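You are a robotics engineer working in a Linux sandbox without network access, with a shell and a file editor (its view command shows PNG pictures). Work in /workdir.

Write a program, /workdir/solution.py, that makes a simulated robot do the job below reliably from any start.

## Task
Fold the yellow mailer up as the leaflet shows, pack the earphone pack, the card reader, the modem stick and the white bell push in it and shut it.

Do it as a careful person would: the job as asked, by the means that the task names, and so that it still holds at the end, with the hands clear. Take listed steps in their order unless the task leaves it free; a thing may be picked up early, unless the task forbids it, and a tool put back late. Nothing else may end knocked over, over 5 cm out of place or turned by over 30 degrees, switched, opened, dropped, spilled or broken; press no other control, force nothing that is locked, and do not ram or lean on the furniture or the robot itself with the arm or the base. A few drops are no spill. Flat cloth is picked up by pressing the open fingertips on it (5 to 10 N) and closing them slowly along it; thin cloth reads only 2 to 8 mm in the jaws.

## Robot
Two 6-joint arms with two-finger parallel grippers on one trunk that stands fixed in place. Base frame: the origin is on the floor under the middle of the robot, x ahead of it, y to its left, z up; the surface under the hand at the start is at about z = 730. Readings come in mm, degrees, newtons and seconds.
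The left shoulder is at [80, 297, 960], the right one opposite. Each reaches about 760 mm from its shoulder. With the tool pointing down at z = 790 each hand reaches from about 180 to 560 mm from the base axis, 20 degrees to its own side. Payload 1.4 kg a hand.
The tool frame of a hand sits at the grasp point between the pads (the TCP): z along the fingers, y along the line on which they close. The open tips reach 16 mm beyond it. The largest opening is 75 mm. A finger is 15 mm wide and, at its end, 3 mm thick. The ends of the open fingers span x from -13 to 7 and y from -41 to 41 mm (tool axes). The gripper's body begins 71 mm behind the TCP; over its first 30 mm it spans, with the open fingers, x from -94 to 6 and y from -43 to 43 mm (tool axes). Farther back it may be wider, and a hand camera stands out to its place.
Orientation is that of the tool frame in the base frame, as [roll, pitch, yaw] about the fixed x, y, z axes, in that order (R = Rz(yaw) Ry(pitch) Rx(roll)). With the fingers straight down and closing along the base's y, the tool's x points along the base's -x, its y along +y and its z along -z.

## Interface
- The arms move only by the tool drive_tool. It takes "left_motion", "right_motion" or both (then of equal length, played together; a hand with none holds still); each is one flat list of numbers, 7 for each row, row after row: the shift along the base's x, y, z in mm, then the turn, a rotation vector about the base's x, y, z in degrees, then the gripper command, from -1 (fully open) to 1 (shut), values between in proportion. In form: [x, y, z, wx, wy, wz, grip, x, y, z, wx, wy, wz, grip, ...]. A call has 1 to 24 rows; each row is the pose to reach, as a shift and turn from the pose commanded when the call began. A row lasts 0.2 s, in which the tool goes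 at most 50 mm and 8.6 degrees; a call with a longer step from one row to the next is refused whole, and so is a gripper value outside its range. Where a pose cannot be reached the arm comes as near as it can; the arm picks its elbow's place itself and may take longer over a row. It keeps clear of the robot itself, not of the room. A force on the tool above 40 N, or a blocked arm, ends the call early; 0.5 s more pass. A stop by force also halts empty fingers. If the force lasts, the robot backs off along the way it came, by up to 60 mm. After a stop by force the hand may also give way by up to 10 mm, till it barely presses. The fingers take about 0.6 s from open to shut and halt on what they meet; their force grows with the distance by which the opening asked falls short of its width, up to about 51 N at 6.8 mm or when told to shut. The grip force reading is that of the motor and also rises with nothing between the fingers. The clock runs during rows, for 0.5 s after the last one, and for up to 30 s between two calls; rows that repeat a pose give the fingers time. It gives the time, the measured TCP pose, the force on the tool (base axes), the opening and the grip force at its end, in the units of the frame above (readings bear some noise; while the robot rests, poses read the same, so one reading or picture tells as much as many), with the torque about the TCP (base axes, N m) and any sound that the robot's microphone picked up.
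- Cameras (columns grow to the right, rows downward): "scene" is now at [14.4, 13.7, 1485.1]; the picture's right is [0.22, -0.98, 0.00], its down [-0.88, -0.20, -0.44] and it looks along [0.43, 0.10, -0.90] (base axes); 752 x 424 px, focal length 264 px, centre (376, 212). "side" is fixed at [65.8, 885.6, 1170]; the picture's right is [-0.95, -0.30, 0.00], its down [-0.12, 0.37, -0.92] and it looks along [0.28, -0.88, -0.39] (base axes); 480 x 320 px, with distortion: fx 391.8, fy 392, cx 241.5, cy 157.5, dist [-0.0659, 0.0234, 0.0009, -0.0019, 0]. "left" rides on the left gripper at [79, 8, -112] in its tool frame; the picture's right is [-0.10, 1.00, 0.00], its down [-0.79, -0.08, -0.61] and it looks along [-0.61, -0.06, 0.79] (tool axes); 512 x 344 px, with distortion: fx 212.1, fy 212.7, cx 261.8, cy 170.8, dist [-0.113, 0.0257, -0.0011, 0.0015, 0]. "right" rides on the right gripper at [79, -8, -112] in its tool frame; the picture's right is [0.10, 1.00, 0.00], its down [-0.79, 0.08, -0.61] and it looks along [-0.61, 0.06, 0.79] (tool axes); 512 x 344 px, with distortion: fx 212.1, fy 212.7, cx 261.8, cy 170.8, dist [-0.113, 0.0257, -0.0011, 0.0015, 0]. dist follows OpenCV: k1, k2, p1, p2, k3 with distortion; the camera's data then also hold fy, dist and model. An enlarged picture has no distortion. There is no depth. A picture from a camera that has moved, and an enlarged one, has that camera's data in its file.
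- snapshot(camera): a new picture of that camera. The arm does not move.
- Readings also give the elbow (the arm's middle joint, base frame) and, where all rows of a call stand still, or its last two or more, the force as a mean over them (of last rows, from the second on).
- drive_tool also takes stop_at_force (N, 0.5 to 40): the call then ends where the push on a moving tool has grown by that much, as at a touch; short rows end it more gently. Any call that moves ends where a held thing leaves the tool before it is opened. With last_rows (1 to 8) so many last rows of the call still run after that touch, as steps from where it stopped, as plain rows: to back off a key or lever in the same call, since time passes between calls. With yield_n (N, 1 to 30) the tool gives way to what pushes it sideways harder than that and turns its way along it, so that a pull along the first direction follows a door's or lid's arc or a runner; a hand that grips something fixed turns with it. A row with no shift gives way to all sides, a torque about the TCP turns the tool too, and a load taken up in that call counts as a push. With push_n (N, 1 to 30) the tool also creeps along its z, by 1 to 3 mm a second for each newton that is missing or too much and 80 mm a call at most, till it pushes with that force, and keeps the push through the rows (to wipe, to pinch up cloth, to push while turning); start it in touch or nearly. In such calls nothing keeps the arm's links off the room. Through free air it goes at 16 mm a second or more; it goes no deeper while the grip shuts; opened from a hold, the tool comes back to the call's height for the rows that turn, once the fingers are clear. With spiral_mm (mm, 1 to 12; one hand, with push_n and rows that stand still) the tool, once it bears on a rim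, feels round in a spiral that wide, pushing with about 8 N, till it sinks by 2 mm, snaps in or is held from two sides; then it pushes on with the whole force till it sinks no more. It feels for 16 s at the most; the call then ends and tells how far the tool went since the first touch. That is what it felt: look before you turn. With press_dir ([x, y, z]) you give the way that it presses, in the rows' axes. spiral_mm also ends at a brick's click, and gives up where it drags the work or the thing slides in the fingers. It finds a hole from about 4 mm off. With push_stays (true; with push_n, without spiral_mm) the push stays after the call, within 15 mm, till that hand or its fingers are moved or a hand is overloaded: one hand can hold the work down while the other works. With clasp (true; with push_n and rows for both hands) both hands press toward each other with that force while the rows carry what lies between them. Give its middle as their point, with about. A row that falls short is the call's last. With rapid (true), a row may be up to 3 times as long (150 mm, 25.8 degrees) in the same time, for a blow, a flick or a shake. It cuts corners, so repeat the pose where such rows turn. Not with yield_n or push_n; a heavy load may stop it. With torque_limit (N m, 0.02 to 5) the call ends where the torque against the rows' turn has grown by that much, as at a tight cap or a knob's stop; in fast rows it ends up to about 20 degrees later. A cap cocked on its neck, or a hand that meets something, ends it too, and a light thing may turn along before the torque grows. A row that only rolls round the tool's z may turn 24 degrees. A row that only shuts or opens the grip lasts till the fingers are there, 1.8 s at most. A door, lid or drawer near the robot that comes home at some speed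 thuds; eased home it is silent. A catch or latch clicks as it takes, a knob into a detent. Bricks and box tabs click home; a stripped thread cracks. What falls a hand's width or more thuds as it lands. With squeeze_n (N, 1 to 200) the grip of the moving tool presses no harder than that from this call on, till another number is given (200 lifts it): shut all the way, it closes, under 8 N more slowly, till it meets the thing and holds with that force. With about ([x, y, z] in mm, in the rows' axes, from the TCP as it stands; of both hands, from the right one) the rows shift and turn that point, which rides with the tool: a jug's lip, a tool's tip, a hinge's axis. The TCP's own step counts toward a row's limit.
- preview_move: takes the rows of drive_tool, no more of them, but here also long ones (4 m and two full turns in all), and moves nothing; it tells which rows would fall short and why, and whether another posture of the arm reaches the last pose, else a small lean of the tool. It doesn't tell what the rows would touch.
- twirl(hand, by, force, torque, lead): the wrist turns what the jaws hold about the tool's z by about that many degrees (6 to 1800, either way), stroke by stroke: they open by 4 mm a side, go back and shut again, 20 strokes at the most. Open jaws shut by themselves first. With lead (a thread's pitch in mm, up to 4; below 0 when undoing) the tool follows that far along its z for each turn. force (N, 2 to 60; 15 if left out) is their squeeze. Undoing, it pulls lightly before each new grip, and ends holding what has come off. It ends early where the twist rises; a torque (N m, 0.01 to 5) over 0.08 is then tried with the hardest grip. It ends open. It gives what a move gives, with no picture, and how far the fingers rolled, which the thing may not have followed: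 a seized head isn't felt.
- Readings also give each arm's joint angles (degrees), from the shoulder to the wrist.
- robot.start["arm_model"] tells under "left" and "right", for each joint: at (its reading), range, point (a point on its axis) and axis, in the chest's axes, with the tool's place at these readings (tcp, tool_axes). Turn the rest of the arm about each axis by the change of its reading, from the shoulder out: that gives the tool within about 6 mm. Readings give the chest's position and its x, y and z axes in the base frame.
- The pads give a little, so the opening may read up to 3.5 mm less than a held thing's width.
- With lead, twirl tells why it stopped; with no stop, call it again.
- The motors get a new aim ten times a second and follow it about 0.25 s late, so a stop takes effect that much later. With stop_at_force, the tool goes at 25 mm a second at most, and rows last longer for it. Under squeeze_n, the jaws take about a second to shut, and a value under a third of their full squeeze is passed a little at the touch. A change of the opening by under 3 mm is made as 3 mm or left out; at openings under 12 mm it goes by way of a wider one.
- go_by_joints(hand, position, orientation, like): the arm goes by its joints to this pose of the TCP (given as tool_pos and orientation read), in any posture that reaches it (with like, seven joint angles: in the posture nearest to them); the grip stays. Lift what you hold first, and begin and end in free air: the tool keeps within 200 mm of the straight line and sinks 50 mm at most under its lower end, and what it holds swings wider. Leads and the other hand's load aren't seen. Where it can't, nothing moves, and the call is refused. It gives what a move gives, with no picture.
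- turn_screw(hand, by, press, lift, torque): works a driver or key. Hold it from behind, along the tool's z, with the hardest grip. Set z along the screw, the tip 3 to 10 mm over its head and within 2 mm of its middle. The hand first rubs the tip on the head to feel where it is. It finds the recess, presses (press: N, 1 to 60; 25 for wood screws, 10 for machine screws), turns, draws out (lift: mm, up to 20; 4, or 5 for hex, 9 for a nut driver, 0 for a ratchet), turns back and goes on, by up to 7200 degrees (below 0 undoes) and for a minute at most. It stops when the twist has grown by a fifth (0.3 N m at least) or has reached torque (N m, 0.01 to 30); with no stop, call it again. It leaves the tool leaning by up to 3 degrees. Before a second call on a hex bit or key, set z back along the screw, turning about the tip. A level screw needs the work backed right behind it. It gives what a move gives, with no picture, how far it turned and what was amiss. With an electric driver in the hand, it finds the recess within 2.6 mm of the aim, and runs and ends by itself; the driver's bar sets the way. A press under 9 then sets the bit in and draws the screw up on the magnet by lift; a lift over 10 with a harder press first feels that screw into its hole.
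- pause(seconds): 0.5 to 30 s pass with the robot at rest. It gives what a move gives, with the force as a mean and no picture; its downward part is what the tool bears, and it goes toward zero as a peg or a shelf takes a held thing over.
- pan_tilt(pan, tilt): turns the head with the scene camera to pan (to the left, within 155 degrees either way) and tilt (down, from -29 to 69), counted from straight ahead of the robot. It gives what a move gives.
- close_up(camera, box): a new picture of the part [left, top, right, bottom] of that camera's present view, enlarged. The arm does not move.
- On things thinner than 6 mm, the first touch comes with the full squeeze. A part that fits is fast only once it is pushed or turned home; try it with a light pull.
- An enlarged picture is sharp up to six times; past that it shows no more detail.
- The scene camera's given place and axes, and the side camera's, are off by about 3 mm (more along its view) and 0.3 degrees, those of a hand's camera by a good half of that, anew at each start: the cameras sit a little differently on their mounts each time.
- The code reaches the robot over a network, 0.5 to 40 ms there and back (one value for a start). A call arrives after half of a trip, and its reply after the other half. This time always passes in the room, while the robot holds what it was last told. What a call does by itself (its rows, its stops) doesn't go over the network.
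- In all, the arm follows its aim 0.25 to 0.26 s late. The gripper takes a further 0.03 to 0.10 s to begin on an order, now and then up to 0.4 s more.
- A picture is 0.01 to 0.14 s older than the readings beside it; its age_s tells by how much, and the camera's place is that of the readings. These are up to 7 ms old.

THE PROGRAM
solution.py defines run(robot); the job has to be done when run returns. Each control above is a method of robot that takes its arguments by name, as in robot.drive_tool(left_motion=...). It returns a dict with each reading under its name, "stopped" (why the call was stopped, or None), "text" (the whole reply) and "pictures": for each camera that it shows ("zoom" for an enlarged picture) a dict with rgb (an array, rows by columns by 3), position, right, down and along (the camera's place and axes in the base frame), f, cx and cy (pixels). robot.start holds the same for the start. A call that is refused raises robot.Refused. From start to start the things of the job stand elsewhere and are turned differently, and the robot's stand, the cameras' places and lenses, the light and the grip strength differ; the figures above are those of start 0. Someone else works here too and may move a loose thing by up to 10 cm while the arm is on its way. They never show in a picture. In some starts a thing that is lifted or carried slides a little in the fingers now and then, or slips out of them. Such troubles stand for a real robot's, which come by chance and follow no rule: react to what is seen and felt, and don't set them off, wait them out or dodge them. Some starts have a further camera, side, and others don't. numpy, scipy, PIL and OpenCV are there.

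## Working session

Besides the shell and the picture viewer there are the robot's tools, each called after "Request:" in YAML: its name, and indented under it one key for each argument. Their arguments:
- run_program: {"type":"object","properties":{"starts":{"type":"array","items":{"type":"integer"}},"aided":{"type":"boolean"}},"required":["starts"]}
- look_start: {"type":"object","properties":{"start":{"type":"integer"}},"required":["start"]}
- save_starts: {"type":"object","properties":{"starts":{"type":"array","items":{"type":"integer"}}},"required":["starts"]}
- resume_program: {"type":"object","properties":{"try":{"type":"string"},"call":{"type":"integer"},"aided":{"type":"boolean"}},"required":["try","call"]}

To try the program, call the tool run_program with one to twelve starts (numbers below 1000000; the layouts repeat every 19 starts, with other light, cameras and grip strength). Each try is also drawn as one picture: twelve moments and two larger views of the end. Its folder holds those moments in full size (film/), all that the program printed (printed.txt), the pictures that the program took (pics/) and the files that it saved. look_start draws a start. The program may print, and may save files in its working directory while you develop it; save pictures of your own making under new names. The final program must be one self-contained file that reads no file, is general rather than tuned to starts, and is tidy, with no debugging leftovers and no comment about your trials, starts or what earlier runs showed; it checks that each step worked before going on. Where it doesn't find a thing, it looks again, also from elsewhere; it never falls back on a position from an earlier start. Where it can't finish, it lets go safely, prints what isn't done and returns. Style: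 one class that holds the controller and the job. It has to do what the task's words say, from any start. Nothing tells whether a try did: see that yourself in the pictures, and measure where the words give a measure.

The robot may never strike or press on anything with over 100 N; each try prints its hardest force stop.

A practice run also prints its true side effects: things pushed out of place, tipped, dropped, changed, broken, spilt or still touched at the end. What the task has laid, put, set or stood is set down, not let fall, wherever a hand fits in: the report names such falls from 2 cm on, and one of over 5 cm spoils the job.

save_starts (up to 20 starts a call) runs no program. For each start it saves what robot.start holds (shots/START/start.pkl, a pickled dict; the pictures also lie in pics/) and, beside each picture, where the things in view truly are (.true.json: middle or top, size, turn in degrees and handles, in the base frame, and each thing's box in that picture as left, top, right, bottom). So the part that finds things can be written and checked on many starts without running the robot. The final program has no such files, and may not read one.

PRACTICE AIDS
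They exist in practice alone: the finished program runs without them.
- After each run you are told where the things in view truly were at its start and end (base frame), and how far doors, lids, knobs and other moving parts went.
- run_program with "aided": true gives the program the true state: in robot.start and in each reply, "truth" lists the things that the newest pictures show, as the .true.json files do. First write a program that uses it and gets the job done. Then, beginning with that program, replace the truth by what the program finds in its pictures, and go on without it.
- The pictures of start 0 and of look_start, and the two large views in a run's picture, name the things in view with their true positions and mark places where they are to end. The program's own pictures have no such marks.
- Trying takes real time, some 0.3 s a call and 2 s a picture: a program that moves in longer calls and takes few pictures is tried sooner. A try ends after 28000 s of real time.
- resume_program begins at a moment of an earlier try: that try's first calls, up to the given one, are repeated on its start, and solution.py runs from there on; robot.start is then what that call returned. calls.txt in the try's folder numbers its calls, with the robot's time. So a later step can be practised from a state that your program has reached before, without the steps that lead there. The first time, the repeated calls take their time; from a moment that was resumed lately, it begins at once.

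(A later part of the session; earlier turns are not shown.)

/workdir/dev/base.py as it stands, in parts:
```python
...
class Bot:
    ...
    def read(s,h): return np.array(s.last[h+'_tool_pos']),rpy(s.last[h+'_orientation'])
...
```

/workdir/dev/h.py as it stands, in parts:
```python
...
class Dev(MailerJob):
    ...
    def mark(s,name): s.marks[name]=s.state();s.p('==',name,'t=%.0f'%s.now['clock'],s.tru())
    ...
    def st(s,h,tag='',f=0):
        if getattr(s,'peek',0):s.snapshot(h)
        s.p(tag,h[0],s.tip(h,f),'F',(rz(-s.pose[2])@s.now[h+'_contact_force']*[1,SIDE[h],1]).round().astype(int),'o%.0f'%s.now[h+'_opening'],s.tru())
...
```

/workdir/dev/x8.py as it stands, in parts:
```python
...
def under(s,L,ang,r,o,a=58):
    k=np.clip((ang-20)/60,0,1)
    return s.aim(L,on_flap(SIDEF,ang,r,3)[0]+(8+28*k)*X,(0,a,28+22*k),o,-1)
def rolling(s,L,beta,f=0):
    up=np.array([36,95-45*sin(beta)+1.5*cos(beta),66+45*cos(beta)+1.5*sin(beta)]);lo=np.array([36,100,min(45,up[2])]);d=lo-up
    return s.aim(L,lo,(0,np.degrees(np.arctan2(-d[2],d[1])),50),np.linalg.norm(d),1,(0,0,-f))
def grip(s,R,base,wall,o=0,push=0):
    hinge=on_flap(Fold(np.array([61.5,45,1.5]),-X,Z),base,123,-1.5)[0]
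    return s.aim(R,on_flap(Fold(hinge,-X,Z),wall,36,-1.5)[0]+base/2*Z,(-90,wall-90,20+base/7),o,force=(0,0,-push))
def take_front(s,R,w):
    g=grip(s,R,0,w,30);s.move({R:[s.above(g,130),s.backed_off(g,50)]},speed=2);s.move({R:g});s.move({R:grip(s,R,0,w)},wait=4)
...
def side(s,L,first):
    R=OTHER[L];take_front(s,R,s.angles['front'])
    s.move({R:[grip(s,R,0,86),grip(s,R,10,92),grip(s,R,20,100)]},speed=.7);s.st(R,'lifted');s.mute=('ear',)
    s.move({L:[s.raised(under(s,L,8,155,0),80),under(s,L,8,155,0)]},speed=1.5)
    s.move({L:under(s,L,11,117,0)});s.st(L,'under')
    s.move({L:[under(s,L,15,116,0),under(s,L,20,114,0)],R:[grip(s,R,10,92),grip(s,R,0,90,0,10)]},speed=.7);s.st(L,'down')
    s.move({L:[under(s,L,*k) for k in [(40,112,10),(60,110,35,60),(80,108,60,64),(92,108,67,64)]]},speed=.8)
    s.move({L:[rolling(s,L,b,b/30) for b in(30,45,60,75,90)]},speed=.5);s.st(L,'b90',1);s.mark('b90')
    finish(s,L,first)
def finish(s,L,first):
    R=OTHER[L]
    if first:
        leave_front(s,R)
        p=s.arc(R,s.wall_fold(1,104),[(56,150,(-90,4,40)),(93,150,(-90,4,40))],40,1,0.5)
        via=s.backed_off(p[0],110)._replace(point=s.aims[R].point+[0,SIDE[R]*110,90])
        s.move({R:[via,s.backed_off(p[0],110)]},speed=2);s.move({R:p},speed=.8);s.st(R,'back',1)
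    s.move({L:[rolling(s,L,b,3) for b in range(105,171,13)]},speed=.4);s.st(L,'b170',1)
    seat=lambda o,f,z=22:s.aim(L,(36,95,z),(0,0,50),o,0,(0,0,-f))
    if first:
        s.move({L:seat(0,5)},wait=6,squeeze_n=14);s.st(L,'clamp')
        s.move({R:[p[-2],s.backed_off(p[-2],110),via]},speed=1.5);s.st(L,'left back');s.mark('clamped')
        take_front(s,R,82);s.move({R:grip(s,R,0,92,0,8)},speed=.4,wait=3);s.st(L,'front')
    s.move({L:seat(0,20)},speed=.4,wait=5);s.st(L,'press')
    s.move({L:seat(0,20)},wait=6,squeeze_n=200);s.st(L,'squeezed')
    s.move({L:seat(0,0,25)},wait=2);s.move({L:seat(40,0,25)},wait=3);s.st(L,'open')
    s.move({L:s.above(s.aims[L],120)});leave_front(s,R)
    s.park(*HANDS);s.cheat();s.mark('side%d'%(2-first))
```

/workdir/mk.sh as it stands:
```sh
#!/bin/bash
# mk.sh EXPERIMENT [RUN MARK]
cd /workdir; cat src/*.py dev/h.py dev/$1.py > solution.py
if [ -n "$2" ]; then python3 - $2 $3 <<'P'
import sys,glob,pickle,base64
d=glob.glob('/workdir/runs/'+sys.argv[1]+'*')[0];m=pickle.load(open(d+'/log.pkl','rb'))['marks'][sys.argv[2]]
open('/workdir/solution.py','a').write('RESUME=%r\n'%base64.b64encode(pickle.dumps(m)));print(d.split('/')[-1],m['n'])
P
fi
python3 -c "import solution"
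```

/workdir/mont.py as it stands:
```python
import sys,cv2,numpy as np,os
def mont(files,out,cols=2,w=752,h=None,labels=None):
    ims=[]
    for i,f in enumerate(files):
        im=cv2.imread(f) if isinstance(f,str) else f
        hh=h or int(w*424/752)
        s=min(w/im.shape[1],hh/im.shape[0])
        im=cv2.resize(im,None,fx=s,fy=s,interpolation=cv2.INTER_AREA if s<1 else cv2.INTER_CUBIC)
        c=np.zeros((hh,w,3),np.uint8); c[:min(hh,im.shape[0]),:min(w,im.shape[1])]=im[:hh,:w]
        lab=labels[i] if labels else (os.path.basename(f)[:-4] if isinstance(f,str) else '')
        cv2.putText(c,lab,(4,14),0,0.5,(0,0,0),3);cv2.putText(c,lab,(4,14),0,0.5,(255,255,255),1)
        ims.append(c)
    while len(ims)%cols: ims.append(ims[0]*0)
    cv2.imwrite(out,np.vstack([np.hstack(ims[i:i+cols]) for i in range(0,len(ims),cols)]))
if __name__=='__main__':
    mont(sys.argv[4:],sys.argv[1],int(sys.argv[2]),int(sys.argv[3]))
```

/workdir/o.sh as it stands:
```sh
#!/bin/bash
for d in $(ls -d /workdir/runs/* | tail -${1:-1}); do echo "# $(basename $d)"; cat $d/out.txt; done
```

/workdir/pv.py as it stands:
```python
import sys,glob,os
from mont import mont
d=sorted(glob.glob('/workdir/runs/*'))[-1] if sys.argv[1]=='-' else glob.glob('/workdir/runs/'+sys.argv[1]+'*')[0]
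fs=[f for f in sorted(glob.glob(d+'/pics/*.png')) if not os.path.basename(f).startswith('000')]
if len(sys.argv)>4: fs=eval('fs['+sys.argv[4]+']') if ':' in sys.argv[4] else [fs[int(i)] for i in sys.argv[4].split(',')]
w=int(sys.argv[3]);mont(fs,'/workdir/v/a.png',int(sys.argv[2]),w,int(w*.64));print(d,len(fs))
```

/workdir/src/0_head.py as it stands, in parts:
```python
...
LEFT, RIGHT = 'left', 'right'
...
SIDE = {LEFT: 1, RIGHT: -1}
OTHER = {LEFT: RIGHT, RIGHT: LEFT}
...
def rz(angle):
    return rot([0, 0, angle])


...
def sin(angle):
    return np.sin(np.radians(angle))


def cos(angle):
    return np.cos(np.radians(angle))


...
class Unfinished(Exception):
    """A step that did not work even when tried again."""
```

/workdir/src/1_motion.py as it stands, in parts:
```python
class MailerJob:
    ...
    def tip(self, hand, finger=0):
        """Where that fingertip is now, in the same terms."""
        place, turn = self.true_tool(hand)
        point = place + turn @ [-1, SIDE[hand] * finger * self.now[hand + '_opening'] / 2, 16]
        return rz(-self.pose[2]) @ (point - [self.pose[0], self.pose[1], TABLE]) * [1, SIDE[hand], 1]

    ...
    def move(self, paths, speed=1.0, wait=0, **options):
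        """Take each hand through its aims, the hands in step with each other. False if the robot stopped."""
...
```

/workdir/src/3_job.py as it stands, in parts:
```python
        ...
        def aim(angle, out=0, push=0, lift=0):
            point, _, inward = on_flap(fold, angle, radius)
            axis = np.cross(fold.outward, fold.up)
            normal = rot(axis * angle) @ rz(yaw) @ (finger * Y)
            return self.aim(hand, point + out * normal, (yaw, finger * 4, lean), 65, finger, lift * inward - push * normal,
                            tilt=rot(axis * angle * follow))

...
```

Request:
resume_program:
  try: "031_start6"
  call: 129
  aided: true

```text
start 6: the program ran to its end; ended at 245 s after 9 calls; force stops 1, the hardest at 40 N; side effects: spares box front is still touched; spares box left inner is still touched; picture: runs/042_start6/film.png
truly, at the start (base frame, mm): yellow mailer middle [389.0, -10.0, 731.0], turned -91.0 degrees; earphone pack middle [549.0, -370.0, 738.0], turned 3.0 degrees; yellow mailer inside top [393.0, -11.0, 733.0], turned -91.0 degrees; card reader middle [543.0, -234.0, 738.0], turned -74.0 degrees; modem stick middle [475.0, 277.0, 738.0], turned 90.0 degrees; white bell push middle [624.0, 239.0, 739.0], turned 139.0 degrees; yellow mailer right wall top middle [384.0, -175.0, 731.0], turned to 0.0 degrees (shut 90.0, open 0.0); yellow mailer right inner wall middle [384.0, -210.0, 731.0], turned to 0.0 degrees (shut 90.0, open 0.0); yellow mailer right outer wall middle [385.0, -140.0, 731.0], turned to 0.0 degrees (shut 90.0, open 0.0); yellow mailer right front ear middle [294.0, -130.0, 731.0], turned to -0.0 degrees (shut 90.0, open 0.0); yellow mailer right back ear middle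 [477.0, -135.0, 731.0], turned to 0.0 degrees (shut 90.0, open 0.0); yellow mailer front wall middle [296.0, -8.0, 731.0], turned to 0.0 degrees (shut 90.0, open 0.0); yellow mailer back wall middle [482.0, -13.0, 731.0], turned to -0.0 degrees (shut 90.0, open 0.0); yellow mailer right lid wing middle [571.0, -126.0, 731.0], turned to 0.0 degrees (shut 90.0, open 0.0); yellow mailer lid middle [573.0, -15.0, 731.0], turned to -0.0 degrees (shut 90.0, open 0.0); yellow mailer left front ear middle [300.0, 114.0, 731.0], turned to -0.0 degrees (shut 90.0, open 0.0)
truly, at the end (base frame, mm): yellow mailer middle [349.0, -5.0, 732.0], turned -90.0 degrees; earphone pack middle [549.0, -370.0, 738.0], turned 3.0 degrees; yellow mailer inside top [353.0, -5.0, 733.0], turned -90.0 degrees; card reader middle [543.0, -234.0, 738.0], turned -74.0 degrees; modem stick middle [475.0, 277.0, 738.0], turned 90.0 degrees; white bell push middle [624.0, 239.0, 739.0], turned 139.0 degrees; yellow mailer left inner wall middle [348.0, 190.0, 759.0], turned to 5.6 degrees (shut 90.0, open 0.0); yellow mailer front wall middle [288.0, -5.0, 763.0], turned to 91.0 degrees (shut 90.0, open 0.0); yellow mailer right front ear middle [315.0, -99.0, 761.0], turned to 92.2 degrees (shut 90.0, open 0.0); yellow mailer left wall top middle [348.0, 159.0, 746.0], turned to 6.3 degrees (shut 90.0, open 0.0); yellow mailer left outer wall middle [348.0, 125.0, 738.0], turned to 12.0 degrees (shut 90.0, open 0.0); yellow mailer right outer wall middle [349.0, -135.0, 732.0], turned to 0.3 degrees (shut 90.0, open 0.0); yellow mailer right back ear middle [402.0, -100.0, 771.0], turned to 89.6 degrees (shut 90.0, open 0.0); yellow mailer left front ear middle [315.0, 89.0, 761.0], turned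 to 92.6 degrees (shut 90.0, open 0.0); yellow mailer right wall top middle [349.0, -170.0, 732.0], turned to -0.1 degrees (shut 90.0, open 0.0); yellow mailer left back ear middle [401.0, 90.0, 771.0], turned to 90.9 degrees (shut 90.0, open 0.0)
truly, parts that move: yellow mailer right wall top turns from 90 (shut) to 0 (open) degrees: 0 at the start, -0.1 to 0 on the way, -0.1 at the end; yellow mailer right inner wall turns from 90 (shut) to 0 (open) degrees: 0 at the start, 0 to 0.1 on the way, 0.1 at the end; yellow mailer right outer wall turns from 90 (shut) to 0 (open) degrees: 0 at the start, 0 to 1.9 on the way, 0.3 at the end; yellow mailer right front ear turns from 90 (shut) to 0 (open) degrees: -0 at the start, -0 to 92.3 on the way, 92.2 at the end; yellow mailer right back ear turns from 90 (shut) to 0 (open) degrees: 0 at the start, 0 to 89.6 on the way, 89.6 at the end; yellow mailer front wall turns from 90 (shut) to 0 (open) degrees: 0 at the start, 0 to 91 on the way, 91 at the end; yellow mailer back wall turns from 90 (shut) to 0 (open) degrees: -0 at the start, -0 to 58.9 on the way, 58.9 at the end; yellow mailer right lid wing turns from 90 (shut) to 0 (open) degrees: 0 at the start, 0 to 0.2 on the way, 0.2 at the end
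```

```bash
cd /workdir && ./o.sh && python3 pv.py - 3 500 -3:
```

```text
# 042_start6
134 lifted r [-48.2  46.9  88.4] F [-5  1 -2] o2 M[350, 1, 758],1,t22 ba=59 fr=78 lbea=91 lfea=93 rbea=90 rfea=92 rou=2
137 under l [  6.9 214.   20.7] F [ 0  1 -2] o0 M[350, -1, 758],0,t22 fr=78 lou=1 rou=2
138 STOP stopped in row 4 (right hand): the force on the tool passed its limit at 40 N (the readings are from after the stop); the commanded pose is now the measured one []
138 UNFINISHED stop
138 end t=245 real=28
/workdir/runs/042_start6 3
```

```bash
cd /workdir && python3 - <<'E'
p='/workdir/dev/x8.py';t=open(p).read()
t=t.replace("R=OTHER[L];take_front(s,R,s.angles['front'])","R=OTHER[L];take_front(s,R,s.angles['front']);y0=s.tip(R)[1]")
t=t.replace("R:[grip(s,R,10,92),grip(s,R,0,90,0,10)]},speed=.7);s.st(L,'down')","""R:[grip(s,R,10,92),grip(s,R,2,89)]},speed=.7)
    s.move({R:[grip(s,R,0,89),grip(s,R,0,90,0,10)]},speed=.2);s.st(R,'down')
    s.pose=s.pose+rz(s.pose[2])@[0,SIDE[R]*(s.tip(R)[1]-y0),0];s.p(s.pose,y0);s.move({R:grip(s,R,0,90,0,10)})""")
open(p,'w').write(t)
E
cp dev/x8.py dev/x9.py; cat >> dev/x9.py <<'E'
def experiment(s):
    s.peek=1;side(s,LEFT,True)
E
./mk.sh x9 031_start6 ears2
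```

```text
031_start6 129
```

Request:
resume_program:
  try: "031_start6"
  call: 129
  aided: true

```text
start 6: the program ran to its end; ended at 290 s after 45 calls; force stops 0; side effects: none; picture: runs/043_start6/film.png
truly, at the start (base frame, mm): yellow mailer middle [389.0, -10.0, 731.0], turned -91.0 degrees; earphone pack middle [549.0, -370.0, 738.0], turned 3.0 degrees; yellow mailer inside top [393.0, -11.0, 733.0], turned -91.0 degrees; card reader middle [543.0, -234.0, 738.0], turned -74.0 degrees; modem stick middle [475.0, 277.0, 738.0], turned 90.0 degrees; white bell push middle [624.0, 239.0, 739.0], turned 139.0 degrees; yellow mailer right wall top middle [384.0, -175.0, 731.0], turned to 0.0 degrees (shut 90.0, open 0.0); yellow mailer right inner wall middle [384.0, -210.0, 731.0], turned to 0.0 degrees (shut 90.0, open 0.0); yellow mailer right outer wall middle [385.0, -140.0, 731.0], turned to 0.0 degrees (shut 90.0, open 0.0); yellow mailer right front ear middle [294.0, -130.0, 731.0], turned to -0.0 degrees (shut 90.0, open 0.0); yellow mailer right back ear middle [477.0, -135.0, 731.0], turned to 0.0 degrees (shut 90.0, open 0.0); yellow mailer front wall middle [296.0, -8.0, 731.0], turned to 0.0 degrees (shut 90.0, open 0.0); yellow mailer back wall middle [482.0, -13.0, 731.0], turned to -0.0 degrees (shut 90.0, open 0.0); yellow mailer right lid wing middle [571.0, -126.0, 731.0], turned to 0.0 degrees (shut 90.0, open 0.0); yellow mailer lid middle [573.0, -15.0, 731.0], turned to -0.0 degrees (shut 90.0, open 0.0); yellow mailer left front ear middle [300.0, 114.0, 731.0], turned to -0.0 degrees (shut 90.0, open 0.0)
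truly, at the end (base frame, mm): yellow mailer middle [371.0, -131.0, 731.0], turned -90.0 degrees; earphone pack middle [549.0, -370.0, 738.0], turned 3.0 degrees; yellow mailer inside top [375.0, -131.0, 733.0], turned -90.0 degrees; card reader middle [543.0, -234.0, 738.0], turned -74.0 degrees; modem stick middle [475.0, 277.0, 738.0], turned 90.0 degrees; white bell push middle [624.0, 239.0, 739.0], turned 139.0 degrees; yellow mailer right inner wall middle [371.0, -331.0, 733.0], turned to 1.2 degrees (shut 90.0, open 0.0); yellow mailer right wall top middle [371.0, -296.0, 732.0], turned to 1.1 degrees (shut 90.0, open 0.0); yellow mailer right front ear middle [330.0, -225.0, 767.0], turned to 91.8 degrees (shut 90.0, open 0.0); yellow mailer right outer wall middle [371.0, -261.0, 732.0], turned to 0.2 degrees (shut 90.0, open 0.0); yellow mailer right back ear middle [422.0, -227.0, 771.0], turned to 89.2 degrees (shut 90.0, open 0.0); yellow mailer right lid wing middle [489.0, -242.0, 842.0], turned to 0.2 degrees (shut 90.0, open 0.0); yellow mailer front wall middle [303.0, -131.0, 762.0], turned to 77.9 degrees (shut 90.0, open 0.0); yellow mailer lid middle [489.0, -132.0, 841.0], turned to 0.1 degrees (shut 90.0, open 0.0); yellow mailer back wall middle [447.0, -131.0, 760.0], turned to 62.7 degrees (shut 90.0, open 0.0); yellow mailer tuck flap middle [529.0, -132.0, 919.0], turned to -0.0 degrees (shut 90.0, open 0.0)
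truly, parts that move: yellow mailer right wall top turns from 90 (shut) to 0 (open) degrees: 0 at the start, -0.1 to 1.1 on the way, 1.1 at the end; yellow mailer right inner wall turns from 90 (shut) to 0 (open) degrees: 0 at the start, 0 to 1.2 on the way, 1.2 at the end; yellow mailer right outer wall turns from 90 (shut) to 0 (open) degrees: 0 at the start, 0 to 2.3 on the way, 0.2 at the end; yellow mailer right front ear turns from 90 (shut) to 0 (open) degrees: -0 at the start, -0 to 92.3 on the way, 91.8 at the end; yellow mailer right back ear turns from 90 (shut) to 0 (open) degrees: 0 at the start, 0 to 89.6 on the way, 89.2 at the end; yellow mailer front wall turns from 90 (shut) to 0 (open) degrees: 0 at the start, 0 to 89 on the way, 77.9 at the end; yellow mailer back wall turns from 90 (shut) to 0 (open) degrees: -0 at the start, -0 to 62.8 on the way, 62.7 at the end; yellow mailer right lid wing turns from 90 (shut) to 0 (open) degrees: 0 at the start, 0 to 0.2 on the way, 0.2 at the end
```

```bash
cd /workdir && ./o.sh && python3 pv.py - 3 500 -9:
```

```text
# 043_start6
134 lifted r [-48.3  47.5  88.7] F [-5  2 -1] o2 M[350, 2, 759],0,t23 ba=59 fr=77 lbea=91 lfea=93 rbea=90 rfea=92 rou=2
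137 under l [  6.6 212.7  21.2] F [0 1 1] o0 M[350, 1, 759],0,t23 fr=77 lou=1 rou=2
140 down r [-60.1  46.6  37.4] F [-3  2 15] o2 M[352, 1, 732],0,t0 fr=89 lin=7 lou=14 lto=7 rou=1
140 [351.   -2.    0.4] 42.0923471699706
144 b90 l [ 37.3 134.7  40.5] F [-4 12  6] o56 M[357, -15, 731],-4,t0 fr=89 lin=10 lou=91 lto=11 lwi=1
144 == b90 t=255 M[357, -15, 731],-4,t0 fr=89 lin=10 lou=91 lto=11 lwi=1
150 back r [ 54.  104.4 148.5] F [ 9 -1  1] o40 M[370, -120, 731],14,t0 ba=61 fr=82 lin=1 lou=53 lto=1 lwi=1
152 b170 l [ 26.6 107.4  10.9] F [ 0 -1  3] o14 M[376, -142, 731],15,t0 ba=62 fr=82 lin=1 lou=47 lto=1 lwi=1
154 clamp l [ 21.8 104.1   6.1] F [0 0 2] o0 M[376, -142, 731],15,t0 ba=62 fr=82 lin=1 lou=47 lto=1 lwi=1
156 left back l [ 21.8 104.3   6.1] F [1 1 3] o0 M[376, -142, 731],15,t0 ba=62 fr=82 lin=1 lou=47 lto=1 lwi=1
156 == clamped t=270 M[376, -142, 731],15,t0 ba=62 fr=82 lin=1 lou=47 lto=1 lwi=1
161 front l [ 21.9 105.3   6.1] F [0 0 2] o0 M[373, -132, 753],1,t12 ba=63 fr=84 lin=1 lou=12 lto=1 lwi=1
163 press l [ 19.2 106.8   3.8] F [-2  1 18] o0 M[373, -132, 753],1,t12 ba=63 fr=84 lin=1 lou=12 lto=1 lwi=1
165 squeezed l [ 19.3 107.1   3.8] F [-1  0 14] o0 M[373, -132, 753],1,t12 ba=63 fr=84 lin=1 lou=12 lto=1 lwi=1
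168 open l [40.8 92.1 30.9] F [ 0 -1 -1] o40 M[373, -132, 752],1,t12 ba=63 fr=84 lin=1 lou=12 lto=1 lwi=1
174 look [ 372.9 -133.4   -0.6] back=63 front=78 left back ear=90 left front ear=74 left inner=1 left outer=24 left top=1 left wing=1 right back ear=89 right front ear=92 right inner=1 right top=1
174 == side1 t=290 M[371, -131, 731],0,t0 ba=63 fr=78 rin=1 rto=1
174 end t=290 real=181
/workdir/runs/043_start6 9
```

```bash
cd /workdir && python3 pv.py - 3 600 2:5
```

```text
/workdir/runs/043_start6 3
```

View /workdir/v/a.png

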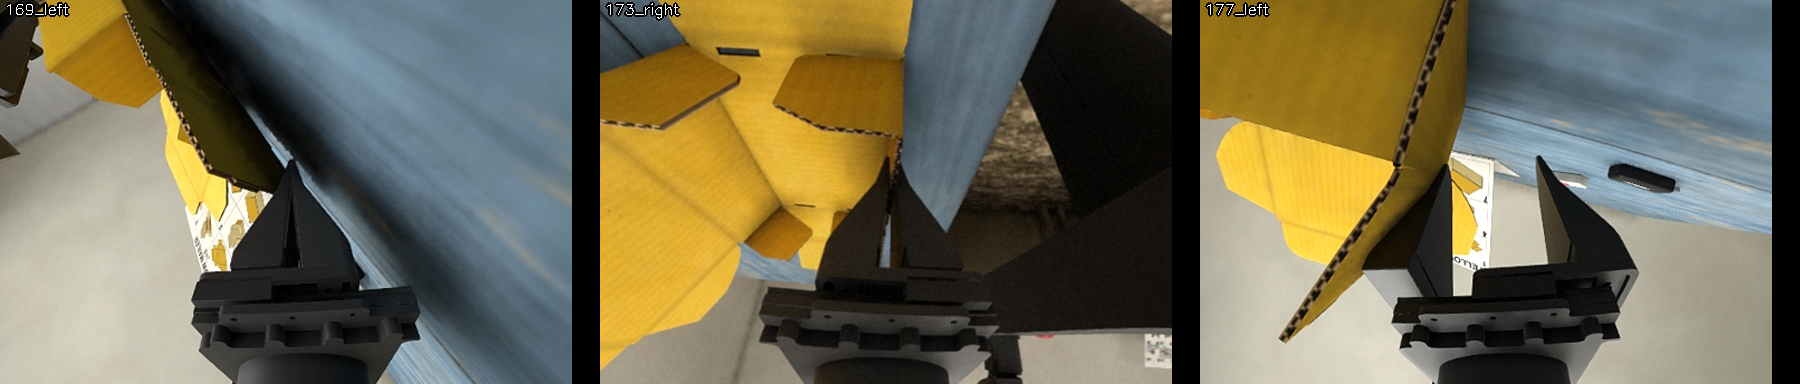

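```bash
cd /workdir && python3 - <<'E'
p='/workdir/dev/x8.py';t=open(p).read()
t=t.replace("(8+28*k)*X,(0,a,28+22*k)","(8+12*k)*X,(0,a,28+12*k)")
a=t.index("def rolling");b=t.index("def grip")
t=t[:a]+'''def rolling(s,L,beta):
    r=np.interp(beta,[45,120],[51,46]);up=np.array([20,95-r*sin(beta)+1.5*cos(beta),66+r*cos(beta)+1.5*sin(beta)]);lo=np.array([20,100,min(48,up[2])]);d=lo-up
    return s.aim(L,up,(0,np.degrees(np.arctan2(-d[2],d[1])),40),np.linalg.norm(d),-1,(0,-3.5*max(cos(beta),0),-3*sin(beta)))
'''+t[b:]
t=t.replace("(92,108,67,64)","(92,112,70,64)").replace("(80,108,60,64)","(80,111,60,64)")
t=t.replace("s.move({L:[rolling(s,L,b,b/30) for b in(30,45,60,75,90)]},speed=.5);s.st(L,'b90',1);s.mark('b90')","""for bb in((30,45),(60,75,90)):
        P=[rolling(s,L,b) for b in bb];h=grip(s,R,0,90,0,12);s.move({L:P,R:[h._replace(force=h.force-.8*a.force*[1,1,0]) for a in P]},speed=.5);s.st(L,'b%d'%bb[-1],-1)
    s.mark('b90')
    if s.tip(L,-1)[1]>65:raise Unfinished('roll')""")
t=t.replace("rolling(s,L,b,3)","rolling(s,L,b)").replace("seat=lambda o,f,z=22:s.aim(L,(36,95,z),(0,0,50)","seat=lambda o,f,z=20:s.aim(L,(20,95,z),(0,0,40)")
t=t.replace("s.move({L:seat(0,20)},speed=.4,wait=5);s.st(L,'press')","s.move({L:seat(0,0)},wait=6,squeeze_n=200);s.st(L,'squeezed0');s.mark('sq0');s.move({L:seat(14,0)},wait=2);s.move({L:seat(14,15,12)},speed=.3,wait=5);s.st(L,'press')")
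t=t.replace("s.move({L:seat(0,20)},wait=6,squeeze_n=200)","s.move({L:seat(0,15,12)},wait=6)")
open(p,'w').write(t)
E
cp dev/x8.py dev/x9.py; cat >> dev/x9.py <<'E'
def experiment(s):
    s.peek=1;side(s,LEFT,True)
E
./mk.sh x9 031_start6 ears2
```

```text
031_start6 129
```

Request:
resume_program:
  try: "031_start6"
  call: 129
  aided: true

```text
start 6: the program ran to its end; ended at 294 s after 50 calls; force stops 0; side effects: none; picture: runs/044_start6/film.png
truly, at the start (base frame, mm): yellow mailer middle [389.0, -10.0, 731.0], turned -91.0 degrees; earphone pack middle [549.0, -370.0, 738.0], turned 3.0 degrees; yellow mailer inside top [393.0, -11.0, 733.0], turned -91.0 degrees; card reader middle [543.0, -234.0, 738.0], turned -74.0 degrees; modem stick middle [475.0, 277.0, 738.0], turned 90.0 degrees; white bell push middle [624.0, 239.0, 739.0], turned 139.0 degrees; yellow mailer right wall top middle [384.0, -175.0, 731.0], turned to 0.0 degrees (shut 90.0, open 0.0); yellow mailer right inner wall middle [384.0, -210.0, 731.0], turned to 0.0 degrees (shut 90.0, open 0.0); yellow mailer right outer wall middle [385.0, -140.0, 731.0], turned to 0.0 degrees (shut 90.0, open 0.0); yellow mailer right front ear middle [294.0, -130.0, 731.0], turned to -0.0 degrees (shut 90.0, open 0.0); yellow mailer right back ear middle [477.0, -135.0, 731.0], turned to 0.0 degrees (shut 90.0, open 0.0); yellow mailer front wall middle [296.0, -8.0, 731.0], turned to 0.0 degrees (shut 90.0, open 0.0); yellow mailer back wall middle [482.0, -13.0, 731.0], turned to -0.0 degrees (shut 90.0, open 0.0); yellow mailer right lid wing middle [571.0, -126.0, 731.0], turned to 0.0 degrees (shut 90.0, open 0.0); yellow mailer lid middle [573.0, -15.0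, 731.0], turned to -0.0 degrees (shut 90.0, open 0.0); yellow mailer left front ear middle [300.0, 114.0, 731.0], turned to -0.0 degrees (shut 90.0, open 0.0)
truly, at the end (base frame, mm): yellow mailer middle [350.0, 0.0, 731.0], turned -89.0 degrees; earphone pack middle [549.0, -370.0, 738.0], turned 3.0 degrees; yellow mailer inside top [354.0, 0.0, 733.0], turned -89.0 degrees; card reader middle [543.0, -234.0, 738.0], turned -74.0 degrees; modem stick middle [475.0, 277.0, 738.0], turned 90.0 degrees; white bell push middle [624.0, 239.0, 739.0], turned 139.0 degrees; yellow mailer right inner wall middle [352.0, -199.0, 733.0], turned to 0.1 degrees (shut 90.0, open 0.0); yellow mailer left wall top middle [348.0, 137.0, 785.0], turned to 38.8 degrees (shut 90.0, open 0.0); yellow mailer right wall top middle [351.0, -165.0, 732.0], turned to -0.1 degrees (shut 90.0, open 0.0); yellow mailer left inner wall middle [348.0, 108.0, 799.0], turned to 69.2 degrees (shut 90.0, open 0.0); yellow mailer right outer wall middle [351.0, -130.0, 732.0], turned to 0.6 degrees (shut 90.0, open 0.0); yellow mailer left outer wall middle [348.0, 118.0, 756.0], turned to 51.7 degrees (shut 90.0, open 0.0); yellow mailer right lid wing middle [438.0, -110.0, 853.0], turned to 0.5 degrees (shut 90.0, open 0.0); yellow mailer left lid wing middle [435.0, 111.0, 853.0], turned to 1.0 degrees (shut 90.0, open 0.0); yellow mailer right front ear middle [312.0, -95.0, 765.0], turned to 91.9 degrees (shut 90.0, open 0.0); yellow mailer left front ear middle [310.0, 94.0, 765.0], turned to 89.6 degrees (shut 90.0, open 0.0)
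truly, parts that move: yellow mailer right wall top turns from 90 (shut) to 0 (open) degrees: 0 at the start, -0.1 to 0 on the way, -0.1 at the end; yellow mailer right inner wall turns from 90 (shut) to 0 (open) degrees: 0 at the start, 0 to 0.1 on the way, 0.1 at the end; yellow mailer right outer wall turns from 90 (shut) to 0 (open) degrees: 0 at the start, 0 to 2 on the way, 0.6 at the end; yellow mailer right front ear turns from 90 (shut) to 0 (open) degrees: -0 at the start, -0 to 92.3 on the way, 91.9 at the end; yellow mailer right back ear turns from 90 (shut) to 0 (open) degrees: 0 at the start, 0 to 89.6 on the way, 89.3 at the end; yellow mailer front wall turns from 90 (shut) to 0 (open) degrees: 0 at the start, 0 to 90.8 on the way, 81.8 at the end; yellow mailer back wall turns from 90 (shut) to 0 (open) degrees: -0 at the start, -0 to 90.9 on the way, 77.5 at the end; yellow mailer right lid wing turns from 90 (shut) to 0 (open) degrees: 0 at the start, 0 to 0.5 on the way, 0.5 at the end
```

```bash
cd /workdir && ./o.sh && python3 pv.py - 3 500 -9:
```

```text
# 044_start6
134 lifted r [-48.   47.3  88.4] F [-6  2  0] o2 M[351, 1, 758],0,t22 ba=59 fr=78 lbea=91 lfea=93 rbea=90 rfea=92 rou=2
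137 under l [  6.8 214.   20.8] F [1 3 2] o0 M[350, -1, 758],0,t22 fr=78 rou=2
140 down r [-61.1  46.7  38.8] F [-5  4 16] o2 M[352, -1, 732],0,t0 fr=89 lin=6 lou=13 lto=7
140 [351.   -2.3   0.4] 41.871334372434724
144 b45 l [ 20.2  61.8 101.4] F [ 0  3 -3] o70 M[352, -1, 732],0,t0 fr=89 lin=13 lou=90 lto=39 lwi=1
146 b90 l [26.5 44.7 75.7] F [-1  3  5] o58 M[352, -2, 731],0,t0 ba=60 fr=89 lin=66 lou=90 lto=24 lwi=1
146 == b90 t=255 M[352, -2, 731],0,t0 ba=60 fr=89 lin=66 lou=90 lto=24 lwi=1
152 back r [ 57.3 105.8 150.9] F [7 0 1] o40 M[349, -1, 731],-1,t0 ba=91 fr=82 lin=62 lou=90 lto=32 lwi=1
154 b170 l [22.4 94.3 25.7] F [-1 -3  3] o15 M[348, -6, 731],-2,t0 ba=90 fr=82 lin=123 lou=90 lto=49 lwi=1 li=1
156 clamp l [22.1 89.7 24.2] F [ 0 -1  9] o9 M[349, -7, 733],-2,t1 ba=90 fr=82 lin=121 lou=90 lto=59 lwi=1 li=1
158 left back l [22.4 89.8 24.1] F [-2 -1 10] o9 M[349, -6, 733],-2,t1 ba=90 fr=82 lin=120 lou=90 lto=60 lwi=1 li=1
158 == clamped t=270 M[349, -6, 733],-2,t1 ba=90 fr=82 lin=120 lou=90 lto=60 lwi=1 li=1
163 front l [25.6 94.7 23.8] F [ 0 -1  8] o9 M[357, -1, 732],0,t0 ba=90 fr=89 lin=119 lou=90 lto=61 lwi=1
165 squeezed0 l [25.9 93.3 24.6] F [-1  2 -2] o9 M[357, -1, 732],0,t0 ba=90 fr=89 lin=119 lou=90 lto=61 lwi=1
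165 == sq0 t=279 M[357, -1, 732],0,t0 ba=90 fr=89 lin=119 lou=90 lto=61 lwi=1
168 press l [15.3 95.  11. ] F [-1  1 21] o14 M[355, 0, 731],1,t0 ba=83 fr=90 lin=108 lou=90 lto=69
170 squeezed l [15.1 95.7 11. ] F [-1  2 20] o8 M[355, 0, 731],1,t0 ba=83 fr=90 lin=111 lou=90 lto=69
173 open l [20.5 95.3 20.9] F [ 1 -1 -5] o40 M[353, 6, 733],1,t1 ba=82 fr=91 lin=104 lou=89 lto=55 rou=1
179 look [351.9  -2.4   0.4] back=78 front=82 left back ear=88 left front ear=90 left inner=69 left outer=52 left top=39 left wing=1 right back ear=89 right front ear=92
179 == side1 t=294 M[350, 0, 731],1,t0 lin=69 lou=52 lto=39 lwi=1
179 end t=294 real=223
/workdir/runs/044_start6 9
```

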